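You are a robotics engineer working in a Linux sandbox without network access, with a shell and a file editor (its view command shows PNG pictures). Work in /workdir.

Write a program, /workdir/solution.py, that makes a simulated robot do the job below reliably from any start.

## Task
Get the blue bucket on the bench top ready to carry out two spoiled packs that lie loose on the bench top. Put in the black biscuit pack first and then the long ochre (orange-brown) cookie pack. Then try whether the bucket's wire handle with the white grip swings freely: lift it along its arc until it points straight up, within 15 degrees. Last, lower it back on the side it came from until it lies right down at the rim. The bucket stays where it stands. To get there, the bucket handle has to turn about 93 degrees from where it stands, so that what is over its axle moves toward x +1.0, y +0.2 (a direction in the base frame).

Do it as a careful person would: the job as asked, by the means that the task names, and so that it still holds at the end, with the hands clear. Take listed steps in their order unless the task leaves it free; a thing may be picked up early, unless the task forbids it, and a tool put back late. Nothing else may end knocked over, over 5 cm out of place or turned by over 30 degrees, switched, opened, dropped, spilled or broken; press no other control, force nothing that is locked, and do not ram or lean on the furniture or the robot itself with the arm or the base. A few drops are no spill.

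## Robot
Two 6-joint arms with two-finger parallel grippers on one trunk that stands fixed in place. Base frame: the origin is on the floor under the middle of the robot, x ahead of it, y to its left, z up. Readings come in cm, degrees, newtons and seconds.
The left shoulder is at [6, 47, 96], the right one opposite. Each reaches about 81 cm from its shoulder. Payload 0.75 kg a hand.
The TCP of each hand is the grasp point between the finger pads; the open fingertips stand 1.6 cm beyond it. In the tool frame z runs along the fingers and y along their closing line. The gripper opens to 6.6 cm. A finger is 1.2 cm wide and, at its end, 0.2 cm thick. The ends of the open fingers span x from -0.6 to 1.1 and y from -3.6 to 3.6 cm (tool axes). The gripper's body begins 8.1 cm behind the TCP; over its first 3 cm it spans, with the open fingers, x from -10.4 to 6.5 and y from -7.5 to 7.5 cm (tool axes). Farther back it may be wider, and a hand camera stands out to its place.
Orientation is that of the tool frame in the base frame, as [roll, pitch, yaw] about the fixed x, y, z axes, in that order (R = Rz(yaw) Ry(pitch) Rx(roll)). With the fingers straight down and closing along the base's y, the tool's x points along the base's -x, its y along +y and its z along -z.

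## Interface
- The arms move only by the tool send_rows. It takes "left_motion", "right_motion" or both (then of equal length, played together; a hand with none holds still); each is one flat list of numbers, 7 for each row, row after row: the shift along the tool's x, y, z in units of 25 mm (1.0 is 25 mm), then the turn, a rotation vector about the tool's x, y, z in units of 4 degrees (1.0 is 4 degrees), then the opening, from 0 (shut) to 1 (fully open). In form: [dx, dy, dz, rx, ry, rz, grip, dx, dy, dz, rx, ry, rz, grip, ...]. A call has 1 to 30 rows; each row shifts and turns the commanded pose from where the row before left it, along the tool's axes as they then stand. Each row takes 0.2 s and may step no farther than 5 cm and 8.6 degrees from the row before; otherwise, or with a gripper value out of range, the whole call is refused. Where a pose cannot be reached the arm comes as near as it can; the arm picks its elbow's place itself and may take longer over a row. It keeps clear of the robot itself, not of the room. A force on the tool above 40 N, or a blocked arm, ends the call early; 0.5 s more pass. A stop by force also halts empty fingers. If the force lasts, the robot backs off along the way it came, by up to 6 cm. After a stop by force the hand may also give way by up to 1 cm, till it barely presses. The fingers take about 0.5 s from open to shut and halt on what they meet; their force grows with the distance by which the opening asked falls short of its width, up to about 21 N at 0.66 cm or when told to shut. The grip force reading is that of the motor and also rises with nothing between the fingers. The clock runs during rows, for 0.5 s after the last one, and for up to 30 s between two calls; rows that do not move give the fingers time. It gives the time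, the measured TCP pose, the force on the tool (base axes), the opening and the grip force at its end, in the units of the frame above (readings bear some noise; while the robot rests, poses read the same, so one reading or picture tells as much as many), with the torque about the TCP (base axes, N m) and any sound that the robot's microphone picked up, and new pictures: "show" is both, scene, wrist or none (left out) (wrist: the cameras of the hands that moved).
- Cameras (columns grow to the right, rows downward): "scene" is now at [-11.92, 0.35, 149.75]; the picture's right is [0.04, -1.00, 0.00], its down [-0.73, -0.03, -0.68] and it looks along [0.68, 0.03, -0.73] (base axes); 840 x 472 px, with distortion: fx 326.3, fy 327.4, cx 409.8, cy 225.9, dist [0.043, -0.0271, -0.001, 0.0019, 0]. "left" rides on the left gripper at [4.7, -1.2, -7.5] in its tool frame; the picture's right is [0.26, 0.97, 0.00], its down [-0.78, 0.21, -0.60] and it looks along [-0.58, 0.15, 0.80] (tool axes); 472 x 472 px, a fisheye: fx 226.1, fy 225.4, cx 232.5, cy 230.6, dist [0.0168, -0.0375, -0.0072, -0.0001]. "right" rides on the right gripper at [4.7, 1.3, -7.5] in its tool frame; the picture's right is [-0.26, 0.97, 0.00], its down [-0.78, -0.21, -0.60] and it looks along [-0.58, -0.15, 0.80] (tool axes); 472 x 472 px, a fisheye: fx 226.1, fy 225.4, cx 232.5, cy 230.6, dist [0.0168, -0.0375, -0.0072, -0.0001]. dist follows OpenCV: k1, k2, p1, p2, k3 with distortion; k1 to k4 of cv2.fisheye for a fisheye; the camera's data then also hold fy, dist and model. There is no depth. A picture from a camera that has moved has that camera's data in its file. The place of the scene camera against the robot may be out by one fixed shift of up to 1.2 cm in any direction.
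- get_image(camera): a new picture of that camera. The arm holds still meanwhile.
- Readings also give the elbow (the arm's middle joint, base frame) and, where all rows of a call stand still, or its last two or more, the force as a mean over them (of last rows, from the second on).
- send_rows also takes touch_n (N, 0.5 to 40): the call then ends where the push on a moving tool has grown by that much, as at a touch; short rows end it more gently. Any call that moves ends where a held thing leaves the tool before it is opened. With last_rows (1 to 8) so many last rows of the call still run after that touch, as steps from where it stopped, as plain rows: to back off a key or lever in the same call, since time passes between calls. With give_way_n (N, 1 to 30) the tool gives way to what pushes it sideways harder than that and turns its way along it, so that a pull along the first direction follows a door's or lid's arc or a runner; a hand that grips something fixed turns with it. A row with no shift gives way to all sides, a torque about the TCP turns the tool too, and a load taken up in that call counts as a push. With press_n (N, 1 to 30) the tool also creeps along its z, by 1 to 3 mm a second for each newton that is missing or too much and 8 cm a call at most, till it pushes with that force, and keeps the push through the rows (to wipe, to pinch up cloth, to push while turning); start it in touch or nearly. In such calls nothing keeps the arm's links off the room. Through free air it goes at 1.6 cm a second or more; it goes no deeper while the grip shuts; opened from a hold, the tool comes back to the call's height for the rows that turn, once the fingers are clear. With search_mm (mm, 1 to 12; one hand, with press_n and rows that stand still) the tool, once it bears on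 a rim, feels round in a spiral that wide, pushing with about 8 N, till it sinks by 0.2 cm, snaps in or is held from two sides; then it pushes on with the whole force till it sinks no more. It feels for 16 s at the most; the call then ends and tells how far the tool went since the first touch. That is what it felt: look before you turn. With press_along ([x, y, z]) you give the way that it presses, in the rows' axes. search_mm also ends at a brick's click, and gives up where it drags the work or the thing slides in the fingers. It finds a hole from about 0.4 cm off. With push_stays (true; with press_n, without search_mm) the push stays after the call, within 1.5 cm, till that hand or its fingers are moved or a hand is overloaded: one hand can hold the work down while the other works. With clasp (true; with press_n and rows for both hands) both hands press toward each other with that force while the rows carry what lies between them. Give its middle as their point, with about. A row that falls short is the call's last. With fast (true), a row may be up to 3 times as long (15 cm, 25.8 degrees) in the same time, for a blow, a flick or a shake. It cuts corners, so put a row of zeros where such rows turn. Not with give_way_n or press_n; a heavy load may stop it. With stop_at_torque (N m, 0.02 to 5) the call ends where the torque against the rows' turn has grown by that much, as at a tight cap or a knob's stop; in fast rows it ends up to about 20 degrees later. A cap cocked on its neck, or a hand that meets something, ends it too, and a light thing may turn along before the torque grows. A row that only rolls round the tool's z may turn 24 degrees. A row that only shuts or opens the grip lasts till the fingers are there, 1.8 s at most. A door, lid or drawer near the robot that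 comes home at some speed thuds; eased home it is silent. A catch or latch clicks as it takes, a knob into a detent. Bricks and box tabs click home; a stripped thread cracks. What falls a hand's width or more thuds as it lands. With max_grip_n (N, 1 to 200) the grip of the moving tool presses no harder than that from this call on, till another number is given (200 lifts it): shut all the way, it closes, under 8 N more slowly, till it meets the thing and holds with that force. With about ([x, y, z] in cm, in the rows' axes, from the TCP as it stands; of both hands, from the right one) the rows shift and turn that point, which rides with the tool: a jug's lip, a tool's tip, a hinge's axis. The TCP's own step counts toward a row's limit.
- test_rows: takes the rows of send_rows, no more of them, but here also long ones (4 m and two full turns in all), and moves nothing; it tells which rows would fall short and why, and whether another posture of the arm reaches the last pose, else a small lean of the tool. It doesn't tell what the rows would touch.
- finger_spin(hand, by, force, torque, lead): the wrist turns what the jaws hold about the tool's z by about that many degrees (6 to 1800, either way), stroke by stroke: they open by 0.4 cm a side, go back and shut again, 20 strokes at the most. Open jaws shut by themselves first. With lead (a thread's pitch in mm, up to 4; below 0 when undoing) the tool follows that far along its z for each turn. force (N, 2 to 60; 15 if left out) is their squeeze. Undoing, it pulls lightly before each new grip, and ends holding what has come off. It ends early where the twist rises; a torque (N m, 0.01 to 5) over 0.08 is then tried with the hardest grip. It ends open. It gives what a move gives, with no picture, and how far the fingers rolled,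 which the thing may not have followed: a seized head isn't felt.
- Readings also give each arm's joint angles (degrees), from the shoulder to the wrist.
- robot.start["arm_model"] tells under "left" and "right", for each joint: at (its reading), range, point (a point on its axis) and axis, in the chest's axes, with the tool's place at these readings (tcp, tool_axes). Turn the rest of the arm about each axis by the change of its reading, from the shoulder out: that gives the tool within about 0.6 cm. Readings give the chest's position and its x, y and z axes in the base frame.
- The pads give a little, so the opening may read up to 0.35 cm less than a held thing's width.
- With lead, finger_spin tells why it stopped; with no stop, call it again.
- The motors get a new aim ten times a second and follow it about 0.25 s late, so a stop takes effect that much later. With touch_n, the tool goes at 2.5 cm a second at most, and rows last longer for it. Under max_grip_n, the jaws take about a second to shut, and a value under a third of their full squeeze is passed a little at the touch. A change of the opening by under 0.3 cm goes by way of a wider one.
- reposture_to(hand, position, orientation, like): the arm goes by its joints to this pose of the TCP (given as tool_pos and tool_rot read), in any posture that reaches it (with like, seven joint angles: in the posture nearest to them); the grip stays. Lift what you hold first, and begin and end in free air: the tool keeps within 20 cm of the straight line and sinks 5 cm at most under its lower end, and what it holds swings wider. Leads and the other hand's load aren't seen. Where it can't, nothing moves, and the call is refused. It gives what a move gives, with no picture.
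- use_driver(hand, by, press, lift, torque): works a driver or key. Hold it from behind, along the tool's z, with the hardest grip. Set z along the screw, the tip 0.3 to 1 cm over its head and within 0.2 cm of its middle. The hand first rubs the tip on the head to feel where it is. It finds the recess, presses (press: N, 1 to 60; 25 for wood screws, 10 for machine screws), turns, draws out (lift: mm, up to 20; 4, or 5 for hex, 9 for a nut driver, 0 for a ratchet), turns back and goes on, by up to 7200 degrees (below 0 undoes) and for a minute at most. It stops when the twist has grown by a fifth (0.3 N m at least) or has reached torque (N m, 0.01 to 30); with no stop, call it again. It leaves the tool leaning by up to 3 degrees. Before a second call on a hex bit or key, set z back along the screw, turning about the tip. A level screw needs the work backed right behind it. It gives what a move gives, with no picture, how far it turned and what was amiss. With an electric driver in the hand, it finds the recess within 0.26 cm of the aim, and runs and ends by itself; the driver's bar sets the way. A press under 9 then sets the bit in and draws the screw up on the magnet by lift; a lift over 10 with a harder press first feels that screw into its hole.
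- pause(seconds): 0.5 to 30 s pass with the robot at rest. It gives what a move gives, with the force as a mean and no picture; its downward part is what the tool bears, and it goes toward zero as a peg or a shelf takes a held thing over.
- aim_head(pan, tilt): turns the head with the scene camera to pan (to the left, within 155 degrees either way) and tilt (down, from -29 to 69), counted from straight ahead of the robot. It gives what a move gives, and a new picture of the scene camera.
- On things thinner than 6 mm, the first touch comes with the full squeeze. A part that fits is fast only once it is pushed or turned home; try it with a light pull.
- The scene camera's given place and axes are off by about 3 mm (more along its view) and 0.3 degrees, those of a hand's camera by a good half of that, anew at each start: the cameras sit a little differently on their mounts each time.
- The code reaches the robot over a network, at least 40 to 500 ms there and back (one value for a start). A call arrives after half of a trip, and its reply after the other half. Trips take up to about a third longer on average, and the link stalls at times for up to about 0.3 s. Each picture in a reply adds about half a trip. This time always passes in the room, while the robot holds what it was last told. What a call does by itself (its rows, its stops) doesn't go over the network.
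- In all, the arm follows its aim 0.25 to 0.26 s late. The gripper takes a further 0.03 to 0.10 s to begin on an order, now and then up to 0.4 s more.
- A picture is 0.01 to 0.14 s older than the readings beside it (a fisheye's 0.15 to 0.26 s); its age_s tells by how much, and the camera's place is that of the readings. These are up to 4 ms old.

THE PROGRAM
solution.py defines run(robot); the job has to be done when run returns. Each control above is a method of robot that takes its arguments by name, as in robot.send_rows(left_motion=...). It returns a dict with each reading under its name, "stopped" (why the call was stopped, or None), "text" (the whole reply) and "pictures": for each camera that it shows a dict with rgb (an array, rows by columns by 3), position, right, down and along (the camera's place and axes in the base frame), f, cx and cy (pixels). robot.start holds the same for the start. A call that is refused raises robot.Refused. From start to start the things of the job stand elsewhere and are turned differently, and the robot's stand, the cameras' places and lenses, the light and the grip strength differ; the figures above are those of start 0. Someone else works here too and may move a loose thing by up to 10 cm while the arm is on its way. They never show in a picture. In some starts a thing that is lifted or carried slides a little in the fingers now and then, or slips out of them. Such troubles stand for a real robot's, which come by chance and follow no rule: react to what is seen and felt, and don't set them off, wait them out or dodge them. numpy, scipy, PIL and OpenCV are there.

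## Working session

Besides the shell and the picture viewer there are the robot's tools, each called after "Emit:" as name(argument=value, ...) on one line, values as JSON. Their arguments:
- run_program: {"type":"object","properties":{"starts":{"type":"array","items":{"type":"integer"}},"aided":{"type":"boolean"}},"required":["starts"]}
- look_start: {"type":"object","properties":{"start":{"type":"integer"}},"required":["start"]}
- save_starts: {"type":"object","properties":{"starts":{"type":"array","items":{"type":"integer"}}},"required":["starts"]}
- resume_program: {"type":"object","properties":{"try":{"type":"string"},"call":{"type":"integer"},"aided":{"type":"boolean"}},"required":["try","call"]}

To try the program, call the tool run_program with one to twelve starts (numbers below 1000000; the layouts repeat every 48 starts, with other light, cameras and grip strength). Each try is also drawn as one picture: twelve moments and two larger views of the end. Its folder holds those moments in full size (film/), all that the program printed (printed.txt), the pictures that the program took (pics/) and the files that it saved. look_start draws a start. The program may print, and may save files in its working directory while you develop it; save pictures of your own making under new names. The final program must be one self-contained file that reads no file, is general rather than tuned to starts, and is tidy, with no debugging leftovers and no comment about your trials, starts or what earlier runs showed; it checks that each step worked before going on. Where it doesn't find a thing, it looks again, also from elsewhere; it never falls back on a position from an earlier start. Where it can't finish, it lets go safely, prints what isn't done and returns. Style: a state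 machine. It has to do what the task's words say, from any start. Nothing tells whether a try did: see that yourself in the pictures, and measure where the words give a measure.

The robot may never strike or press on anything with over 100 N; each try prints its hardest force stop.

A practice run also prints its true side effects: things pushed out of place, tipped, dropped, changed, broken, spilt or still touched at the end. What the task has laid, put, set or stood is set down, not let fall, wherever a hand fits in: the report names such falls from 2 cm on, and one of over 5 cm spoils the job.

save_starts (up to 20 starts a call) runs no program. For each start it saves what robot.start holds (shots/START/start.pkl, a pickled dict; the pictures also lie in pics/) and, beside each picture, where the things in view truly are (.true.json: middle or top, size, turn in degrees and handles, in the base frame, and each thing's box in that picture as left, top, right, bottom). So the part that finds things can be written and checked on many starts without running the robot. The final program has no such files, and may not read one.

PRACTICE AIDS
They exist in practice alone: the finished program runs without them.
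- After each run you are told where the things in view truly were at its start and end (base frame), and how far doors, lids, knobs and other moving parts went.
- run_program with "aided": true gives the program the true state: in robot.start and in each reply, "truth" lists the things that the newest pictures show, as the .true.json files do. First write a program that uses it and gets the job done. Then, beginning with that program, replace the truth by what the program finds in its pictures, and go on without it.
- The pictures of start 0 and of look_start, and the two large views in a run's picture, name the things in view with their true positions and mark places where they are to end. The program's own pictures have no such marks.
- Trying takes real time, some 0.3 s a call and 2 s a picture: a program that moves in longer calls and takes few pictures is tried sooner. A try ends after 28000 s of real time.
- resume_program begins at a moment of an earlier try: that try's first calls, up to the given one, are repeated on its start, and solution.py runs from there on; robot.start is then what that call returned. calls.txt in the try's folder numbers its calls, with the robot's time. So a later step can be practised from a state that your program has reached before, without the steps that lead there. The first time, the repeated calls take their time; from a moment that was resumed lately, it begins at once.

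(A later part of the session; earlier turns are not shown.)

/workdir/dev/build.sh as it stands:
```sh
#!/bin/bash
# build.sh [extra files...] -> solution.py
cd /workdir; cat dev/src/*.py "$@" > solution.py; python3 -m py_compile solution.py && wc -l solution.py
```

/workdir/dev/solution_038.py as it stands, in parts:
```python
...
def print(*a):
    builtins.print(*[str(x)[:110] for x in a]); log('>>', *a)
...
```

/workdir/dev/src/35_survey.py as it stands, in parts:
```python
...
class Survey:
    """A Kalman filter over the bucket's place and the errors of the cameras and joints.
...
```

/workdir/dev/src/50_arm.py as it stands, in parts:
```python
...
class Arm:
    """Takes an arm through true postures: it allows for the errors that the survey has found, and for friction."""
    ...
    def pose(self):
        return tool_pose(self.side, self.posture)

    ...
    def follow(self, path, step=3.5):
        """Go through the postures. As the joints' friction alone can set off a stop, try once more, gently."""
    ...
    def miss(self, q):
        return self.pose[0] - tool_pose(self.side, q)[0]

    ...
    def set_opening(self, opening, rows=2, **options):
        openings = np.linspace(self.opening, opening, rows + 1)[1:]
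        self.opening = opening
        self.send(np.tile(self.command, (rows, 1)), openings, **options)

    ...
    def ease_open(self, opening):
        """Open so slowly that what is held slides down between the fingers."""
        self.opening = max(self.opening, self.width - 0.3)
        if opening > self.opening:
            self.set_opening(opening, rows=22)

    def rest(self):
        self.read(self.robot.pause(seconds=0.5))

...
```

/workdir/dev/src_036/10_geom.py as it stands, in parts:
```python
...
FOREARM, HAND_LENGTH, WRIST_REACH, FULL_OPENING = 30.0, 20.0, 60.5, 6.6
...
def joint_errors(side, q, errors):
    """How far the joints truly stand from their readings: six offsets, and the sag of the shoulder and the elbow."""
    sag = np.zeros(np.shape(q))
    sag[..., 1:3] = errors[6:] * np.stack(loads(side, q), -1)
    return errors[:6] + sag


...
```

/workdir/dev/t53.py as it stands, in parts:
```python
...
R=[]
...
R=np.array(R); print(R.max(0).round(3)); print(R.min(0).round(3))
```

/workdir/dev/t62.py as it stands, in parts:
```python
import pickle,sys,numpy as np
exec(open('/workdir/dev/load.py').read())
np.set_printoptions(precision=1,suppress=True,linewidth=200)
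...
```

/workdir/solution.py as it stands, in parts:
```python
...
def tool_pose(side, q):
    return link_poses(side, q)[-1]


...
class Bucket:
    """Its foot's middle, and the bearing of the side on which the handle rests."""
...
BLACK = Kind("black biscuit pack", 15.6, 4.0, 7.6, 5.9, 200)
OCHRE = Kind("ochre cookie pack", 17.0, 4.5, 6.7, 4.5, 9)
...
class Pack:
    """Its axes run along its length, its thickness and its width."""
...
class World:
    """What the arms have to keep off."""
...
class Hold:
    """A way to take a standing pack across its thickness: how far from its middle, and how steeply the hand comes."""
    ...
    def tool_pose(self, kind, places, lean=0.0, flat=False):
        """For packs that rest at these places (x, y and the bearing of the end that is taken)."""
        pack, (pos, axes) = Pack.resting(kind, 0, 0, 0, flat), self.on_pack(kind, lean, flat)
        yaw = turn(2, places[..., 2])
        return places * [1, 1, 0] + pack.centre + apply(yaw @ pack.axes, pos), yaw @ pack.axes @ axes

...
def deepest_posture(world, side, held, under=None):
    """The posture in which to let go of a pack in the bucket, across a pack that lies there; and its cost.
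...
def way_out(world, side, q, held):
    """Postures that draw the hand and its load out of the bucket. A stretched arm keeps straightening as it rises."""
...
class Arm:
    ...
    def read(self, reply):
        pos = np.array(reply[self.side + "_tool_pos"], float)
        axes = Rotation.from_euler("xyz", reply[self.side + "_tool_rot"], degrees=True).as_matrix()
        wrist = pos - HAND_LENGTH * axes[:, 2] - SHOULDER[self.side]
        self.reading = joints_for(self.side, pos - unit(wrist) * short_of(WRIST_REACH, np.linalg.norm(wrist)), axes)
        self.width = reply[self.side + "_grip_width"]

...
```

```bash
cd /workdir; cp dev/solution_038.py solution.py; grep -n "calibrate" runs/038_start71/log.txt | cut -c1-250; cat > dev/t63.py <<'E'
import pickle
exec(open('/workdir/dev/load.py').read())
L=pickle.load(open('runs/038_start71/dbg.pkl','rb'))
V=[v for v in L['views'] if v['tag']=='peer'][0]; V2=[v for v in L['views'] if v['tag']=='share'][-1]
W=World(Bucket(*V2['bucket']),V2['carton']); under=Pack(BLACK,*V['pack'][1:])
held=Hold(2.5,70,False).held(OCHRE); q,p=deepest_posture(W,'left',held,under); way=way_out(W,'left',q,held)
print(p,q,tool_pose('left',q)[0]); print(tool_pose('left',way)[0].round(1)); print(repr(way.round(2).tolist())); print(V2['bucket'],V2['carton'],under)
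E
OMP_NUM_THREADS=1 python3 dev/t63.py
```

```text
2:calibrate t40 cpu3 l [ 29.5  47.  115.6] w 6.59 (array([ 0.8, -0.2,  0.1, -1. ,  1.8,  2.4,  0. ,  0.2]), Bucket(foot=array([39.33,  7.85, 85.  ]), yaw=np.float64(280.0)))
3:calibrate t73 cpu3 r [ 30.9 -47.1 115.5] w 6.59 (array([ 1.1,  0.5, -0.1, -1.9, -0.6, -1.3,  0.1, -0.1]), Bucket(foot=array([39.37,  7.87, 85.  ]), yaw=np.float64(280.0)))
3.0639378805285347 [-50.09  27.91  73.45   0.66  69.41  -5.37] [39.48  7.31 94.07]
[[ 39.5   7.3  94.1]
 [ 39.6   7.   96.4]
 [ 39.7   6.8  98.8]
 [ 40.    6.3 101.2]
 [ 40.2   6.1 103.5]
 [ 39.9   6.  105.8]
 [ 39.8   5.9 108.1]
 [ 39.6   5.9 110.3]
 [ 39.6   6.2 112.5]
 [ 39.4   6.2 114.8]
 [ 39.5   6.6 116.9]
 [ 39.5   7.  119.1]
 [ 39.2   7.2 121.2]
 [ 38.9   7.6 123.2]
 [ 38.6   8.2 125.3]
 [ 38.3   8.7 127.3]]
[[-50.09, 27.91, 73.45, 0.66, 69.41, -5.37], [-50.0, 25.78, 72.72, 0.25, 69.48, -6.26], [-50.1, 23.68, 71.97, 0.3, 69.6, -6.6], [-50.18, 22.24, 70.29, 0.27, 69.43, -5.77], [-50.16, 20.57, 69.14, 0.26, 69.21, -6.51], [-50.33, 18.59, 68.37, -0.15, 69.44, -6.33], [-50.62, 16.99, 67.23, 0.12, 69.29, -6.85], [-50.87, 15.23, 66.4, 0.38, 68.97, -7.0], [-50.82, 13.4, 65.77, 0.73, 68.68, -6.58], [-50.95, 11.95, 64.57, 0.81, 68.22, -5.53], [-50.78, 10.47, 63.61, 1.34, 67.78, -5.0], [-50.51, 9.09, 62.43, 1.3, 67.42, -4.57], [-50.7, 7.74, 61.39, 1.37, 67.06, -4.33], [-50.74, 6.18, 60.7, 1.66, 66.55, -4.25], [-50.76, 4.9, 59.53, 2.04, 66.39, -3.66], [-50.55, 3.53, 58.55, 1.83, 65.93, -3.11]]
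(array([39.38,  7.87, 85.  ]), np.float64(280.0)) [ 64.2 -37.2  85. ] Pack(kind=Kind(name='black biscuit pack', length=15.6, thickness=4.0, width=7.6, grasp_height=5.9, grip=200), centre=array([40.64,  7.05, 87.6 ]), axes=array([[ 0.44, -0.  ,  0.9 ],
       [ 0.9 ,  0.  , -0.44],
       [ 0.  ,  1.  ,  0.  ]]))
```

```bash
cd /workdir; cat > dev/e18.py <<'E'


# probe: exits from the release posture of 038_start71
WAY = np.array([[-50.09, 27.91, 73.45, 0.66, 69.41, -5.37], [-50.0, 25.78, 72.72, 0.25, 69.48, -6.26], [-50.1, 23.68, 71.97, 0.3, 69.6, -6.6], [-50.18, 22.24, 70.29, 0.27, 69.43, -5.77], [-50.16, 20.57, 69.14, 0.26, 69.21, -6.51], [-50.33, 18.59, 68.37, -0.15, 69.44, -6.33], [-50.62, 16.99, 67.23, 0.12, 69.29, -6.85], [-50.87, 15.23, 66.4, 0.38, 68.97, -7.0], [-50.82, 13.4, 65.77, 0.73, 68.68, -6.58]])
def setup(robot):
    S = Survey(); S.state[Survey.JOINTS['left']] = [0.8, -0.2, 0.1, -1., 1.8, 2.4, 0., 0.2]
    A = Arm(robot, 'left', S); A.command = np.array([-50.7972, 27.872, 73.6186, 1.7929, 67.1231, -7.6464]); A.opening = FULL_OPENING
    A.sense = np.array([1., 1, 1, 1, -1, 1])
    def show(tag):
        A.rest(); r = robot.get_image(camera='left')
        print(tag, A.pose[0].round(1), A.width, [(t['name'][:6], t.get('centre'), t.get('top_z')) for t in r.get('truth', []) if 'cookie' in t['name']])
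    return A, show
E
cat > dev/e19.py <<'E'
def run(robot):
    A, show = setup(robot)
    A.follow(WAY[:3], 2.0); show('fast')
    A.follow(WAY[3:5], 2.0); show('fast')
    A.follow(WAY[5:8], 2.0); show('fast')
E
dev/build.sh dev/e18.py dev/e19.py
```

```text
1908 solution.py
```

Emit:
resume_program(try="038_start71", call=87, aided=true)

```text
start 71: the program ran to its end; ended at 271 s after 9 calls; force stops 0; side effects: none; picture: runs/041_start71/film.png
truly, at the start (base frame, cm): chocolate biscuit pack middle [43.6, -17.1, 88.7], turned 168.0 degrees; bucket middle [39.6, 7.7, 98.2], turned 9.0 degrees; cookie pack middle [47.3, 42.8, 88.3], turned -49.0 degrees; bucket handle middle [41.8, -5.4, 108.8], turned to 93.0 degrees (shut 93.0, open -93.0); stock carton left flap middle [58.8, -37.0, 108.6], turned to 52.3 degrees (shut -90.0, open 60.0)
truly, at the end (base frame, cm): chocolate biscuit pack middle [41.4, 6.6, 89.1]; bucket middle [39.6, 7.7, 98.2], turned 10.0 degrees; cookie pack middle [35.8, 6.5, 91.5]; bucket handle middle [41.8, -5.4, 108.8], turned to 93.0 degrees (shut 93.0, open -93.0); stock carton left flap middle [58.8, -37.0, 108.6], turned to 52.3 degrees (shut -90.0, open 60.0); checked cloth middle [63.5, 29.4, 86.9], its own corners [[60.6, 28.6, 85.1], [66.9, 22.8, 85.3], [57.6, 27.1, 85.2], [61.0, 42.9, 85.5]], 17% lying open
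truly, parts that move: bucket handle turns from 93 (shut) to -93 (open) degrees: 93 at the start, 93 to 93 on the way, 93 at the end; stock carton left flap turns from -90 (shut) to 60 (open) degrees: 52.3 at the start, 52.3 to 52.3 on the way, 52.3 at the end
fast [39.6  7.  98.8] 6.59 [('cookie', [35.9, 6.5, 91.6], 97.5)]
fast [ 40.2   6.1 103.6] 6.59 [('cookie', [35.8, 6.5, 91.5], 97.4)]
fast [ 39.6   5.9 110.6] 6.59 [('cookie', [35.8, 6.5, 91.5], 97.4)]
```

```bash
cd /workdir; cp dev/solution_038.py solution.py; ls runs/040_start71/pics | tr '\n' ' '; tail -8 runs/040_start71/calls.txt; python3 - <<'E'
from PIL import Image
import glob
fs=sorted(glob.glob('/workdir/runs/040_start71/pics/*.png'))
print(fs)
o=Image.new('RGB',(472*len(fs),472))
for i,f in enumerate(fs):
    im=Image.open(f)
    if im.width>500: im=im.crop((180,0,652,472))
    o.paste(im,(472*i,0))
o.save('/workdir/dev/z.png')
E
```

```text
117_left.json 117_left.png 118_scene.json 118_scene.png 120_left.json 120_left.png 121_scene.json 121_scene.png 86 258.8 s send_rows
87 260.4 s send_rows
88 265.2 s send_rows
89 265.5 s get_image
90 266.0 s get_image
91 268.9 s pause
92 269.2 s get_image
93 269.6 s get_image
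['/workdir/runs/040_start71/pics/117_left.png', '/workdir/runs/040_start71/pics/118_scene.png', '/workdir/runs/040_start71/pics/120_left.png', '/workdir/runs/040_start71/pics/121_scene.png']
```

View /workdir/dev/z.png

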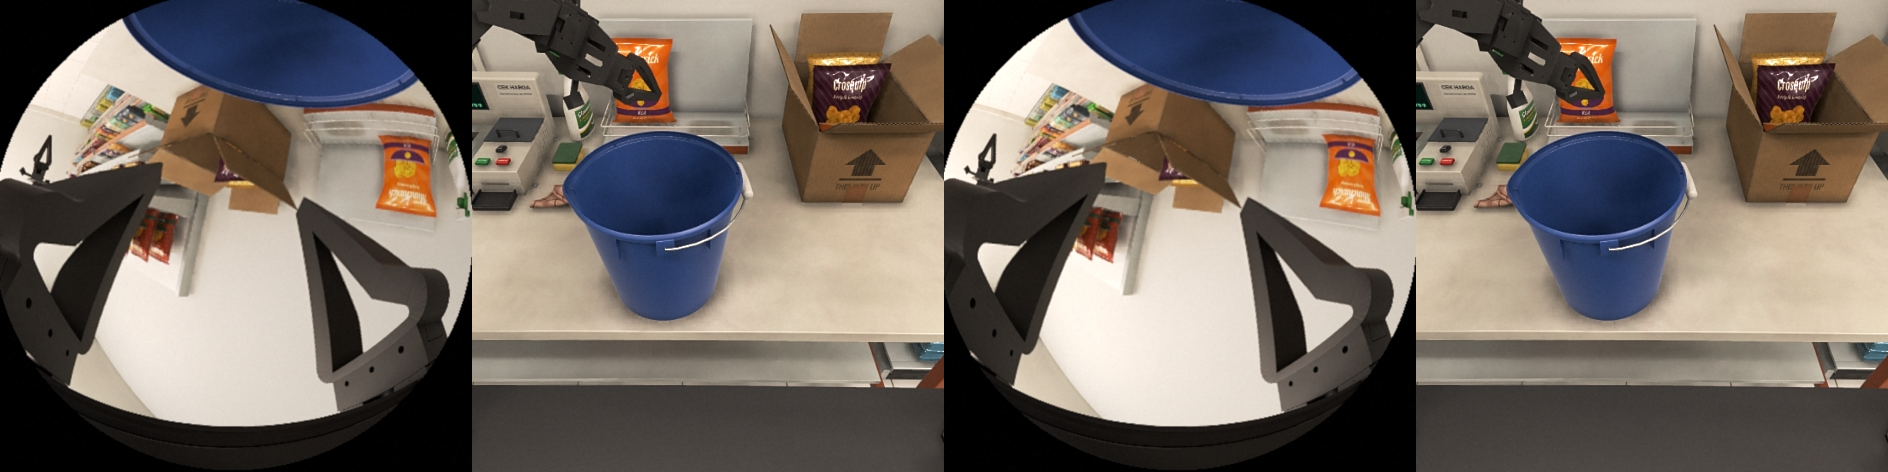

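```bash
cd /workdir; python3 - <<'E'
from PIL import Image
import glob
fs=sorted(glob.glob('/workdir/runs/041_start71/pics/*_left.png'))
o=Image.new('RGB',(472*3,472))
for i,f in enumerate([fs[0],fs[-1]]): o.paste(Image.open(f).point(lambda v:255*(v/255)**0.7),(472*i,0))
o.paste(Image.open('/workdir/runs/038_start71/pics/116_left.png').point(lambda v:255*(v/255)**0.6).crop((100,120,336,356)).resize((472,472),Image.LANCZOS).rotate(180),(944,0))
o.save('/workdir/dev/z.png')
E
grep -c . runs/038_start71/printed.txt; grep -n "sound" runs/0[34]*/log.txt | head
```

```text
4
```

View /workdir/dev/z.png

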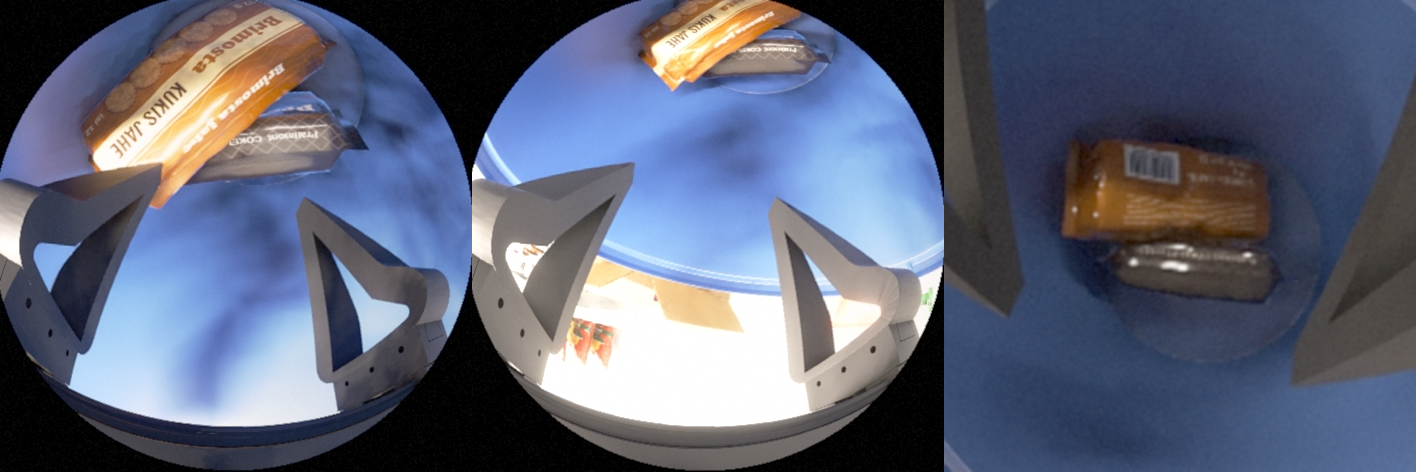

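```bash
cd /workdir; cat > dev/e19.py <<'E'
FULL = np.vstack([WAY, [[-50.95, 11.95, 64.57, 0.81, 68.22, -5.53], [-50.78, 10.47, 63.61, 1.34, 67.78, -5.0], [-50.51, 9.09, 62.43, 1.3, 67.42, -4.57], [-50.7, 7.74, 61.39, 1.37, 67.06, -4.33], [-50.74, 6.18, 60.7, 1.66, 66.55, -4.25], [-50.76, 4.9, 59.53, 2.04, 66.39, -3.66], [-50.55, 3.53, 58.55, 1.83, 65.93, -3.11]]])
def run(robot):
    A, show = setup(robot)
    old = A.send
    A.send = lambda c, o: old(c[:6], o[:6])
    try: A.follow(FULL, 2.0)
    except Trouble: pass
    show('fast')
E
dev/build.sh dev/e18.py dev/e19.py
```

```text
1911 solution.py
```

Emit:
resume_program(try="038_start71", call=87, aided=true)

```text
start 71: the program ran to its end; ended at 264 s after 3 calls; force stops 0; side effects: cookies ginger is still touched; picture: runs/042_start71/film.png
truly, at the start (base frame, cm): chocolate biscuit pack middle [43.6, -17.1, 88.7], turned 168.0 degrees; bucket middle [39.6, 7.7, 98.2], turned 9.0 degrees; cookie pack middle [47.3, 42.8, 88.3], turned -49.0 degrees; bucket handle middle [41.8, -5.4, 108.8], turned to 93.0 degrees (shut 93.0, open -93.0); stock carton left flap middle [58.8, -37.0, 108.6], turned to 52.3 degrees (shut -90.0, open 60.0)
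truly, at the end (base frame, cm): chocolate biscuit pack middle [41.2, 6.7, 89.1]; bucket middle [39.6, 7.7, 98.2], turned 10.0 degrees; cookie pack middle [35.9, 4.9, 94.1]; bucket handle middle [41.8, -5.4, 108.8], turned to 93.0 degrees (shut 93.0, open -93.0); stock carton left flap middle [58.8, -37.0, 108.6], turned to 52.3 degrees (shut -90.0, open 60.0); checked cloth middle [63.5, 29.4, 86.9], its own corners [[60.6, 28.6, 85.1], [66.9, 22.8, 85.3], [57.6, 27.1, 85.2], [61.0, 42.9, 85.5]], 17% lying open
truly, parts that move: bucket handle turns from 93 (shut) to -93 (open) degrees: 93 at the start, 93 to 93 on the way, 93 at the end; stock carton left flap turns from -90 (shut) to 60 (open) degrees: 52.3 at the start, 52.3 to 52.3 on the way, 52.3 at the end
fast [ 40.1   6.3 101.8] 6.59 [('cookie', [36.0, 5.0, 94.1], 102.1)]
```

```bash
cd /workdir; cp dev/solution_038.py solution.py; tail -4 runs/042_start71/calls.txt; python3 - <<'E'
from PIL import Image
import glob
fs=sorted(glob.glob('/workdir/runs/042_start71/pics/*_left.png'))
Image.open(fs[-1]).point(lambda v:255*(v/255)**0.8).resize((800,800),Image.LANCZOS).save('/workdir/dev/z.png')
E
```

```text
87 260.4 s send_rows
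88 262.4 s send_rows
89 263.7 s pause
90 264.0 s get_image
```

View /workdir/dev/z.png

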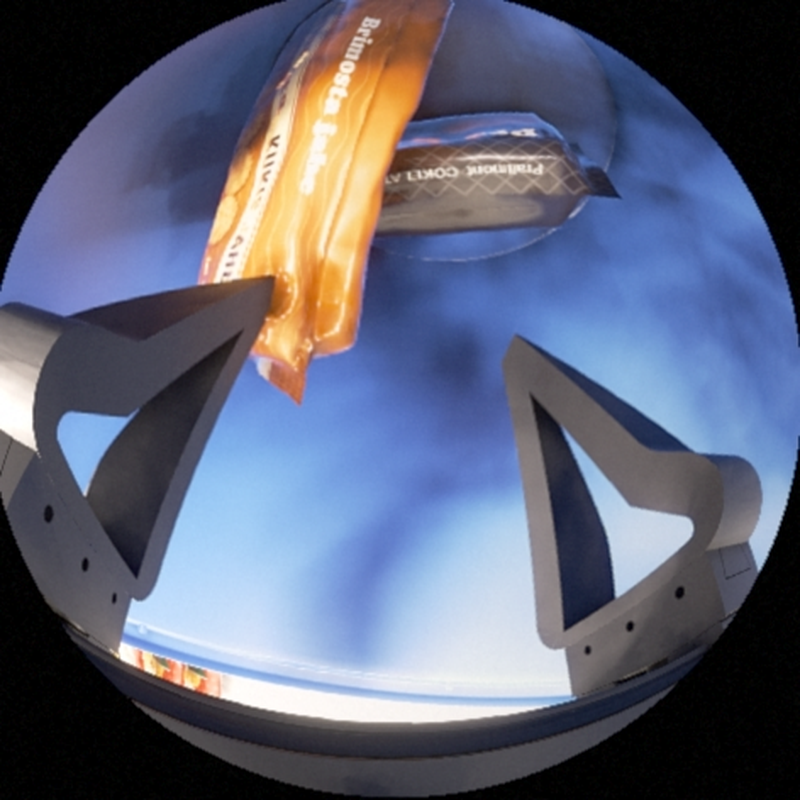

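```bash
cd /workdir; cat > dev/e19.py <<'E'
def run(robot):
    A, show = setup(robot)
    A.follow(WAY[:5], 0.4); show('slow')
    A.follow(WAY[5:8], 1.0); show('on')
E
dev/build.sh dev/e18.py dev/e19.py
```

```text
1907 solution.py
```

Emit:
resume_program(try="038_start71", call=87, aided=true)

```text
start 71: the program ran to its end; ended at 275 s after 7 calls; force stops 0; side effects: none; picture: runs/043_start71/film.png
truly, at the start (base frame, cm): chocolate biscuit pack middle [43.6, -17.1, 88.7], turned 168.0 degrees; bucket middle [39.6, 7.7, 98.2], turned 9.0 degrees; cookie pack middle [47.3, 42.8, 88.3], turned -49.0 degrees; bucket handle middle [41.8, -5.4, 108.8], turned to 93.0 degrees (shut 93.0, open -93.0); stock carton left flap middle [58.8, -37.0, 108.6], turned to 52.3 degrees (shut -90.0, open 60.0)
truly, at the end (base frame, cm): chocolate biscuit pack middle [42.0, 6.4, 89.1]; bucket middle [39.6, 7.7, 98.2], turned 10.0 degrees; cookie pack middle [36.6, 2.5, 93.2]; bucket handle middle [41.8, -5.4, 108.8], turned to 93.0 degrees (shut 93.0, open -93.0); stock carton left flap middle [58.8, -37.0, 108.6], turned to 52.3 degrees (shut -90.0, open 60.0); checked cloth middle [63.5, 29.4, 86.9], its own corners [[60.6, 28.6, 85.1], [66.9, 22.8, 85.3], [57.6, 27.1, 85.2], [61.0, 42.9, 85.5]], 17% lying open
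truly, parts that move: bucket handle turns from 93 (shut) to -93 (open) degrees: 93 at the start, 93 to 93 on the way, 93 at the end; stock carton left flap turns from -90 (shut) to 60 (open) degrees: 52.3 at the start, 52.3 to 52.3 on the way, 52.3 at the end
slow [ 40.2   6.2 103.7] 6.59 [('cookie', [36.6, 2.5, 93.2], 101.5)]
on [ 39.5   5.8 110.6] 6.59 [('cookie', [36.6, 2.5, 93.2], 101.5)]
```

```bash
cd /workdir; cat > dev/e19.py <<'E'
def run(robot):
    A, show = setup(robot)
    A.follow(WAY[:5], 0.8); show('slow')
    A.follow(WAY[5:8], 1.0); show('on')
E
dev/build.sh dev/e18.py dev/e19.py
```

```text
1907 solution.py
```

Emit:
resume_program(try="038_start71", call=87, aided=true)

```text
start 71: the program ran to its end; ended at 271 s after 6 calls; force stops 0; side effects: none; picture: runs/044_start71/film.png
truly, at the start (base frame, cm): chocolate biscuit pack middle [43.6, -17.1, 88.7], turned 168.0 degrees; bucket middle [39.6, 7.7, 98.2], turned 9.0 degrees; cookie pack middle [47.3, 42.8, 88.3], turned -49.0 degrees; bucket handle middle [41.8, -5.4, 108.8], turned to 93.0 degrees (shut 93.0, open -93.0); stock carton left flap middle [58.8, -37.0, 108.6], turned to 52.3 degrees (shut -90.0, open 60.0)
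truly, at the end (base frame, cm): chocolate biscuit pack middle [41.2, 6.7, 89.1]; bucket middle [39.6, 7.7, 98.2], turned 10.0 degrees; cookie pack middle [34.6, 5.2, 92.7]; bucket handle middle [41.8, -5.4, 108.8], turned to 93.0 degrees (shut 93.0, open -93.0); stock carton left flap middle [58.8, -37.0, 108.6], turned to 52.3 degrees (shut -90.0, open 60.0); checked cloth middle [63.5, 29.4, 86.9], its own corners [[60.6, 28.6, 85.1], [66.9, 22.8, 85.3], [57.6, 27.1, 85.2], [61.0, 42.9, 85.5]], 17% lying open
truly, parts that move: bucket handle turns from 93 (shut) to -93 (open) degrees: 93 at the start, 93 to 93 on the way, 93 at the end; stock carton left flap turns from -90 (shut) to 60 (open) degrees: 52.3 at the start, 52.3 to 52.3 on the way, 52.3 at the end
slow [ 40.3   6.1 103.7] 6.59 [('cookie', [34.6, 5.2, 92.7], 100.4)]
on [ 39.6   5.8 110.6] 6.59 [('cookie', [34.6, 5.2, 92.7], 100.4)]
```

```bash
cd /workdir; cat > dev/e19.py <<'E'
def run(robot):
    A, show = setup(robot); A.command = A.reading; A.sense = np.array([-1., -1, -1, 1, -1, 1])
    A.follow(WAY[4:6], 2.0); show('up')
    A.set_opening(4.6, rows=3); show('narrow')
    A.set_opening(6.6, rows=3); show('wide')
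    A.follow(WAY[6:8], 1.0); show('on')
    A.set_opening(4.6, rows=3); show('narrow')
E
dev/build.sh dev/e18.py dev/e19.py
```

```text
1910 solution.py
```

Emit:
resume_program(try="042_start71", call=88, aided=true)

```text
start 71: the program ran to its end; ended at 281 s after 15 calls; force stops 0; side effects: cookie pack was let fall 4 cm into its place; picture: runs/045_start71/film.png
truly, at the start (base frame, cm): chocolate biscuit pack middle [43.6, -17.1, 88.7], turned 168.0 degrees; bucket middle [39.6, 7.7, 98.2], turned 9.0 degrees; cookie pack middle [47.3, 42.8, 88.3], turned -49.0 degrees; bucket handle middle [41.8, -5.4, 108.8], turned to 93.0 degrees (shut 93.0, open -93.0); stock carton left flap middle [58.8, -37.0, 108.6], turned to 52.3 degrees (shut -90.0, open 60.0)
truly, at the end (base frame, cm): chocolate biscuit pack middle [41.2, 6.7, 89.1]; bucket middle [39.6, 7.7, 98.2], turned 10.0 degrees; cookie pack middle [34.8, 1.4, 93.7]; bucket handle middle [41.8, -5.4, 108.8], turned to 93.0 degrees (shut 93.0, open -93.0); stock carton left flap middle [58.8, -37.0, 108.6], turned to 52.3 degrees (shut -90.0, open 60.0); checked cloth middle [63.5, 29.4, 86.9], its own corners [[60.6, 28.6, 85.1], [66.9, 22.8, 85.3], [57.6, 27.1, 85.2], [61.0, 42.9, 85.5]], 17% lying open
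truly, parts that move: bucket handle turns from 93 (shut) to -93 (open) degrees: 93 at the start, 93 to 93 on the way, 93 at the end; stock carton left flap turns from -90 (shut) to 60 (open) degrees: 52.3 at the start, 52.3 to 52.3 on the way, 52.3 at the end
up [ 39.7   6.3 108.8] 6.59 [('cookie', [34.8, 1.4, 93.7], 102.5)]
narrow [ 39.6   6.3 109. ] 4.58 [('cookie', [34.8, 1.4, 93.7], 102.5)]
wide [ 39.5   6.3 109.1] 6.59 [('cookie', [34.8, 1.4, 93.7], 102.5)]
on [ 39.3   6.3 113.4] 6.59 [('cookie', [34.8, 1.4, 93.7], 102.5)]
narrow [ 39.2   6.2 113.7] 4.58 [('cookie', [34.8, 1.4, 93.7], 102.5)]
```

```bash
cd /workdir; cat > dev/e19.py <<'E'
def run(robot):
    A, show = setup(robot)
    for q in WAY[1:6]:
        A.follow([q], 0.7)
        print(A.pose[0].round(1), [(t.get('centre'), t.get('top_z')) for t in robot.get_image(camera='left').get('truth', []) if 'cookie' in t['name']])
E
dev/build.sh dev/e18.py dev/e19.py
```

```text
1908 solution.py
```

Emit:
resume_program(try="038_start71", call=87, aided=true)

```text
start 71: the program ran to its end; ended at 273 s after 10 calls; force stops 0; side effects: cookies ginger was dropped, not set down; cookie pack was let fall 5 cm into its place; picture: runs/046_start71/film.png
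truly, at the start (base frame, cm): chocolate biscuit pack middle [43.6, -17.1, 88.7], turned 168.0 degrees; bucket middle [39.6, 7.7, 98.2], turned 9.0 degrees; cookie pack middle [47.3, 42.8, 88.3], turned -49.0 degrees; bucket handle middle [41.8, -5.4, 108.8], turned to 93.0 degrees (shut 93.0, open -93.0); stock carton left flap middle [58.8, -37.0, 108.6], turned to 52.3 degrees (shut -90.0, open 60.0)
truly, at the end (base frame, cm): chocolate biscuit pack middle [44.0, 5.4, 89.4]; bucket middle [39.6, 7.7, 98.2], turned 10.0 degrees; cookie pack middle [37.7, 10.9, 88.7]; bucket handle middle [41.8, -5.4, 108.8], turned to 93.0 degrees (shut 93.0, open -93.0); stock carton left flap middle [58.8, -37.0, 108.6], turned to 52.3 degrees (shut -90.0, open 60.0); checked cloth middle [63.5, 29.4, 86.9], its own corners [[60.6, 28.6, 85.1], [66.9, 22.8, 85.3], [57.6, 27.1, 85.2], [61.0, 42.9, 85.5]], 17% lying open
truly, parts that move: bucket handle turns from 93 (shut) to -93 (open) degrees: 93 at the start, 93 to 93 on the way, 93 at the end; stock carton left flap turns from -90 (shut) to 60 (open) degrees: 52.3 at the start, 52.3 to 52.3 on the way, 52.3 at the end
[39.5  7.2 96.3] [([35.0, 8.0, 95.3], 102.0)]
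[39.7  7.  98.7] [([40.1, 8.6, 94.7], 100.5)]
[ 40.    6.2 101.3] [([37.7, 10.9, 88.7], 92.0)]
[ 40.1   6.  103.7] [([37.7, 10.9, 88.7], 92.0)]
[ 39.8   6.1 105.9] [([37.7, 10.9, 88.7], 92.0)]
```

```bash
cd /workdir; cat > dev/e19.py <<'E'
def run(robot):
    A, show = setup(robot); A.opening = 1.8
    show('held')
    for o in (2.6, 3.4, 4.2, 5.1, 6.6):
        A.set_opening(o, rows=5); show('open')
E
dev/build.sh dev/e18.py dev/e19.py
```

```text
1908 solution.py
```

Emit:
resume_program(try="038_start71", call=85, aided=true)

```text
start 71: the program ran to its end; ended at 275 s after 17 calls; force stops 0; side effects: darkchoc is still touched; cookies ginger is still touched; picture: runs/047_start71/film.png
truly, at the start (base frame, cm): chocolate biscuit pack middle [43.6, -17.1, 88.7], turned 168.0 degrees; bucket middle [39.6, 7.7, 98.2], turned 9.0 degrees; cookie pack middle [47.3, 42.8, 88.3], turned -49.0 degrees; bucket handle middle [41.8, -5.4, 108.8], turned to 93.0 degrees (shut 93.0, open -93.0); stock carton left flap middle [58.8, -37.0, 108.6], turned to 52.3 degrees (shut -90.0, open 60.0)
truly, at the end (base frame, cm): chocolate biscuit pack middle [40.5, 6.7, 89.0]; bucket middle [39.6, 7.7, 98.2], turned 10.0 degrees; cookie pack middle [33.8, 6.8, 92.0]; bucket handle middle [41.8, -5.4, 108.8], turned to 93.0 degrees (shut 93.0, open -93.0); stock carton left flap middle [58.8, -37.0, 108.6], turned to 52.3 degrees (shut -90.0, open 60.0)
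truly, parts that move: bucket handle turns from 93 (shut) to -93 (open) degrees: 93 at the start, 93 to 93 on the way, 93 at the end; stock carton left flap turns from -90 (shut) to 60 (open) degrees: 52.3 at the start, 52.3 to 52.3 on the way, 52.3 at the end; clear key slides from 0 (shut) to 3 (open) mm: -0 at the start, -0 to -0 on the way, -0 at the end; print key slides from 0 (shut) to 3 (open) mm: -0 at the start, -0 to -0 on the way, -0 at the end; station power switch turns from -12 (shut) to 12 (open) degrees: 12 at the start, 12 to 12 on the way, 12 at the end; stock carton back flap turns from -90 (shut) to 60 (open) degrees: 38.2 at the start, 38.2 to 38.2 on the way, 38.2 at the end; label roll lid turns from 0 (shut) to 93 (open) degrees: -0 at the start, -0 to -0 on the way, -0 at the end; spray bottle trigger turns from 0 (shut) to 20 (open) degrees: -0 at the start, -0 to -0 on the way, -0 at the end
held [39.7  7.2 95.1] 2.08 [('cookie', [38.1, 8.2, 93.8], 99.4)]
open [39.4  7.1 94.7] 2.69 [('cookie', [37.9, 8.2, 93.9], 99.5)]
open [39.5  7.1 94.6] 3.46 [('cookie', [37.8, 8.1, 94.1], 99.6)]
open [39.4  7.4 93.9] 4.19 [('cookie', [34.1, 7.0, 92.1], 99.3)]
open [39.6  7.4 93.8] 4.93 [('cookie', [34.0, 6.9, 92.0], 99.3)]
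open [39.6  7.5 93.8] 6.43 [('cookie', [33.8, 6.8, 92.0], 99.2)]
```

```bash
cd /workdir; cp dev/solution_038.py solution.py; cat > dev/strip.py <<'E'
# strip.py run cam cols gamma [first last] -> dev/z.png
from PIL import Image
import glob,sys
fs=sorted(glob.glob(f'/workdir/runs/{sys.argv[1]}*/pics/*_{sys.argv[2]}.png')); c=int(sys.argv[3]); g=float(sys.argv[4])
if len(sys.argv)>5: fs=fs[int(sys.argv[5]):int(sys.argv[6]) or None]
o=Image.new('RGB',(472*c,472*((len(fs)+c-1)//c)))
for i,f in enumerate(fs): o.paste(Image.open(f).point(lambda v:255*(v/255)**g),(472*(i%c),472*(i//c)))
o.save('/workdir/dev/z.png'); print([f[-14:] for f in fs])
E
python3 dev/strip.py 047 left 3 0.8
```

```text
['s/113_left.png', 's/117_left.png', 's/120_left.png', 's/123_left.png', 's/127_left.png', 's/130_left.png']
```

View /workdir/dev/z.png

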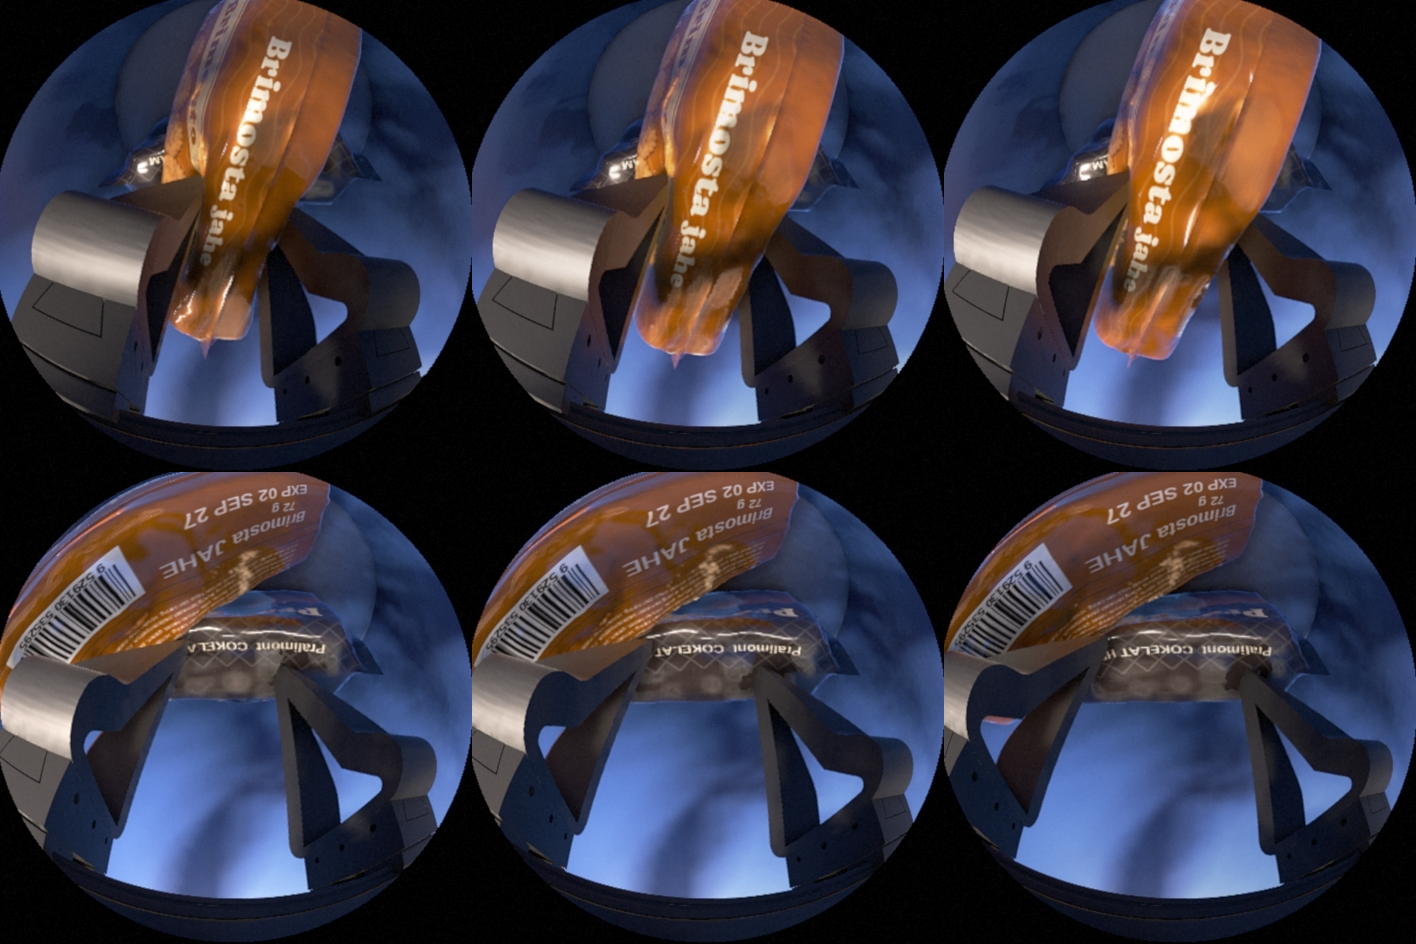

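```bash
cd /workdir; cat > dev/mkrel.py <<'E'
# mkrel.py run relax_factor exit_step : probe that redoes the last release of a logged run
import pickle,sys,re,os
exec(open('/workdir/dev/load.py').read())
d='/workdir/runs/'+sys.argv[1]; L=pickle.load(open(d+'/dbg.pkl','rb')); R=L['reads']; T=open(d+'/log.txt').read()
i=[i for i in range(1,len(R)-2) if R[i-1][6]<3.6 and 4.2<R[i][6]<5.4 and R[i-1][0]==R[i][0]][-1]; side=R[i][0]
fl=lambda s:[float(x) for x in s.split()] if ',' not in s else [float(x) for x in s.split(',')]
err=fl(re.findall(r'calibrate t\d+ cpu\d+ %s .*?array\(\[(.*?)\]'%side[0],T)[-1]); miss=fl(re.findall(r'release at .*? err \[(.*?)\]',T)[-1])
call=[l.split()[0] for l in open(d+'/calls.txt') if len(l.split())>2 and l.split()[0].isdigit() and abs(float(l.split()[1])-R[i-1][1])<0.35 and 'send_rows' in l]
V=[v for v in L['views'] if v['tag']=='share'][-1]; W=World(Bucket(*V['bucket']),V['carton'])
q=R[i-1][2]+joint_errors(side,R[i-1][2],np.array(err)); way=way_out(W,side,q,None)[:7]
open('/workdir/dev/e20.py','w').write(f'''

def run(robot):
    S = Survey(); S.state[Survey.JOINTS['{side}']] = {err}
    A = Arm(robot, '{side}', S); A.command = np.array({R[i][3].tolist()}); A.opening = 0.0
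    way = np.array({way.round(2).tolist()}); A.sense = np.sign(way[0] - way[1]); pressed = {miss[2]}
    def show(tag):
        r = robot.get_image(camera='{side}')
        print(tag, 'z%.1f' % A.pose[0][2], A.width, *[(t['name'][:3], *t.get('centre'), t.get('top_z')) for t in r.get('truth', []) if 'pack' in t['name']])
    show('held')
    rise = {sys.argv[2]} * pressed
    if rise > 0: A.follow([way[0] + (way[1] - way[0]) * rise / 2.2], 0.7); show('eased')
    A.ease_open(OCHRE.thickness + 0.6); show('loose')
    A.set_opening(FULL_OPENING, rows=4); show('open')
    A.follow(way[1:5], {sys.argv[3]}); A.rest(); show('out')
''')
print(side,'call',call,'miss',miss); os.system('/workdir/dev/build.sh dev/e20.py')
E
for s in 50 51 53 60 65 71; do OMP_NUM_THREADS=1 python3 dev/mkrel.py 038_start$s 1.0 0.7 | head -2 | tr '\n' ' '; echo; done
```

```text
1906 solution.py left call ['84'] miss [-0.18, -0.23, 0.66] 
1906 solution.py left call ['101'] miss [-0.0, -0.02, 0.57] 
1906 solution.py left call ['113'] miss [0.19, -0.0, 0.81] 
1906 solution.py left call ['107'] miss [0.34, 0.16, 0.71] 
1906 solution.py left call ['83'] miss [-0.37, -0.32, 0.77] 
1906 solution.py left call ['85'] miss [0.21, -0.13, 1.02] 
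```

Emit:
resume_program(try="038_start71", call=85, aided=true)

```text
start 71: the program ran to its end; ended at 270 s after 10 calls; force stops 0; side effects: none; picture: runs/048_start71/film.png
truly, at the start (base frame, cm): chocolate biscuit pack middle [43.6, -17.1, 88.7], turned 168.0 degrees; bucket middle [39.6, 7.7, 98.2], turned 9.0 degrees; cookie pack middle [47.3, 42.8, 88.3], turned -49.0 degrees; bucket handle middle [41.8, -5.4, 108.8], turned to 93.0 degrees (shut 93.0, open -93.0); stock carton left flap middle [58.8, -37.0, 108.6], turned to 52.3 degrees (shut -90.0, open 60.0)
truly, at the end (base frame, cm): chocolate biscuit pack middle [40.6, 6.8, 89.0]; bucket middle [39.6, 7.7, 98.2], turned 10.0 degrees; cookie pack middle [36.7, 8.8, 93.8]; bucket handle middle [41.8, -5.4, 108.8], turned to 93.0 degrees (shut 93.0, open -93.0); stock carton left flap middle [58.8, -37.0, 108.6], turned to 52.3 degrees (shut -90.0, open 60.0); checked cloth middle [63.5, 29.4, 86.9], its own corners [[60.6, 28.6, 85.1], [66.9, 22.8, 85.3], [57.6, 27.1, 85.2], [61.0, 42.9, 85.5]], 17% lying open
truly, parts that move: bucket handle turns from 93 (shut) to -93 (open) degrees: 93 at the start, 93 to 93 on the way, 93 at the end; stock carton left flap turns from -90 (shut) to 60 (open) degrees: 52.3 at the start, 52.3 to 52.3 on the way, 52.3 at the end
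held z95.1 2.11 ('cho', 40.4, 6.9, 88.9, 92.8) ('coo', 38.1, 8.2, 93.8, 99.4)
eased z96.4 2.08 ('cho', 40.6, 6.8, 89.0, 92.8) ('coo', 38.3, 8.0, 94.8, 100.7)
loose z96.8 5.12 ('cho', 40.6, 6.8, 89.0, 92.8) ('coo', 36.8, 8.7, 93.9, 102.4)
open z96.8 6.59 ('cho', 40.6, 6.8, 89.0, 92.8) ('coo', 36.7, 8.8, 93.8, 102.4)
out z103.5 6.59 ('cho', 40.6, 6.8, 89.0, 92.8) ('coo', 36.7, 8.8, 93.8, 102.4)
```

```bash
cd /workdir; OMP_NUM_THREADS=1 python3 dev/mkrel.py 038_start50 1.0 0.7
```

```text
1906 solution.py
left call ['84'] miss [-0.18, -0.23, 0.66]
```

Emit:
resume_program(try="038_start50", call=84, aided=true)

```text
start 50: the program ran to its end; ended at 256 s after 10 calls; force stops 0; side effects: none; picture: runs/049_start50/film.png
truly, at the start (base frame, cm): chocolate biscuit pack middle [31.4, -41.6, 88.7], turned 62.0 degrees; bucket middle [40.0, -0.8, 98.2], turned 166.0 degrees; cookie pack middle [38.6, 35.4, 88.3], turned -156.0 degrees; bucket handle middle [43.3, 12.1, 108.8], turned to 93.0 degrees (shut 93.0, open -93.0); stock carton left flap middle [58.8, -47.0, 108.6], turned to 52.3 degrees (shut -90.0, open 60.0)
truly, at the end (base frame, cm): chocolate biscuit pack middle [40.2, -1.6, 89.1]; bucket middle [40.1, -0.9, 98.2], turned 166.0 degrees; cookie pack middle [42.2, -2.3, 95.7]; bucket handle middle [43.4, 12.0, 108.8], turned to 93.0 degrees (shut 93.0, open -93.0); stock carton left flap middle [58.8, -47.0, 108.6], turned to 52.3 degrees (shut -90.0, open 60.0); checked cloth middle [63.5, 19.4, 86.9], its own corners [[60.6, 18.6, 85.1], [66.9, 12.8, 85.3], [57.6, 17.1, 85.2], [61.0, 32.9, 85.5]], 17% lying open
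truly, parts that move: bucket handle turns from 93 (shut) to -93 (open) degrees: 93 at the start, 93 to 93 on the way, 93 at the end; stock carton left flap turns from -90 (shut) to 60 (open) degrees: 52.3 at the start, 52.3 to 52.3 on the way, 52.3 at the end; clear key slides from 0 (shut) to 3 (open) mm: -0 at the start, -0 to -0 on the way, -0 at the end; print key slides from 0 (shut) to 3 (open) mm: -0 at the start, -0 to -0 on the way, -0 at the end; station power switch turns from -12 (shut) to 12 (open) degrees: 12 at the start, 12 to 12 on the way, 12 at the end
held z95.8 2.65 ('cho', 40.4, -1.6, 89.1, 93.2) ('coo', 42.2, -2.0, 95.2, 98.7)
eased z96.6 2.64 ('cho', 40.4, -1.7, 89.2, 93.2) ('coo', 42.4, -2.1, 95.7, 99.4)
loose z96.9 5.13 ('cho', 40.2, -1.6, 89.1, 93.0) ('coo', 42.2, -2.3, 95.7, 99.5)
open z97.0 6.56 ('cho', 40.2, -1.6, 89.1, 93.0) ('coo', 42.2, -2.3, 95.7, 99.5)
out z104.6 6.56 ('cho', 40.2, -1.6, 89.1, 93.0) ('coo', 42.2, -2.3, 95.7, 99.5)
```

```bash
cd /workdir; OMP_NUM_THREADS=1 python3 dev/mkrel.py 038_start65 1.0 0.7
```

```text
1906 solution.py
left call ['83'] miss [-0.37, -0.32, 0.77]
```

Emit:
resume_program(try="038_start65", call=83, aided=true)

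```text
start 65: the program ran to its end; ended at 234 s after 10 calls; force stops 0; side effects: none; picture: runs/050_start65/film.png
truly, at the start (base frame, cm): chocolate biscuit pack middle [32.6, -39.8, 88.7], turned 39.0 degrees; bucket middle [41.4, -0.9, 98.2], turned -175.0 degrees; cookie pack middle [45.6, 25.2, 88.3], turned 53.0 degrees; bucket handle middle [40.2, 12.3, 108.8], turned to 93.0 degrees (shut 93.0, open -93.0); stock carton left flap middle [58.8, -47.0, 108.6], turned to 52.3 degrees (shut -90.0, open 60.0)
truly, at the end (base frame, cm): chocolate biscuit pack middle [41.5, -3.2, 89.3]; bucket middle [41.4, -0.9, 98.2], turned -175.0 degrees; cookie pack middle [43.3, -2.5, 95.6]; bucket handle middle [40.2, 12.3, 108.8], turned to 93.0 degrees (shut 93.0, open -93.0); stock carton left flap middle [58.8, -47.0, 108.6], turned to 52.3 degrees (shut -90.0, open 60.0); checked cloth middle [63.5, 19.4, 86.9], its own corners [[60.6, 18.6, 85.1], [66.9, 12.8, 85.3], [57.6, 17.1, 85.2], [61.0, 32.9, 85.5]], 17% lying open
truly, parts that move: bucket handle turns from 93 (shut) to -93 (open) degrees: 93 at the start, 93 to 93 on the way, 93 at the end; stock carton left flap turns from -90 (shut) to 60 (open) degrees: 52.3 at the start, 52.3 to 52.3 on the way, 52.3 at the end; clear key slides from 0 (shut) to 3 (open) mm: -0 at the start, -0 to -0 on the way, -0 at the end; print key slides from 0 (shut) to 3 (open) mm: -0 at the start, -0 to -0 on the way, -0 at the end; station power switch turns from -12 (shut) to 12 (open) degrees: 12 at the start, 12 to 12 on the way, 12 at the end; label roll lid turns from 0 (shut) to 93 (open) degrees: -0 at the start, -0 to -0 on the way, -0 at the end; spray bottle trigger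 turns from 0 (shut) to 20 (open) degrees: -0 at the start, -0 to -0 on the way, -0 at the end
held z95.9 2.29 ('cho', 41.6, -3.1, 89.2, 93.5) ('coo', 43.2, -2.0, 95.1, 98.8)
eased z97.2 2.26 ('cho', 41.5, -3.2, 89.3, 93.5) ('coo', 43.2, -2.4, 95.7, 100.1)
loose z97.4 5.12 ('cho', 41.5, -3.2, 89.3, 93.5) ('coo', 43.3, -2.5, 95.7, 100.3)
open z97.4 6.54 ('cho', 41.5, -3.2, 89.3, 93.5) ('coo', 43.3, -2.5, 95.7, 100.2)
out z104.8 6.54 ('cho', 41.5, -3.2, 89.3, 93.5) ('coo', 43.3, -2.5, 95.6, 100.2)
```

```bash
cd /workdir; OMP_NUM_THREADS=1 python3 dev/mkrel.py 038_start53 1.0 0.7
```

```text
1906 solution.py
left call ['113'] miss [0.19, -0.0, 0.81]
```

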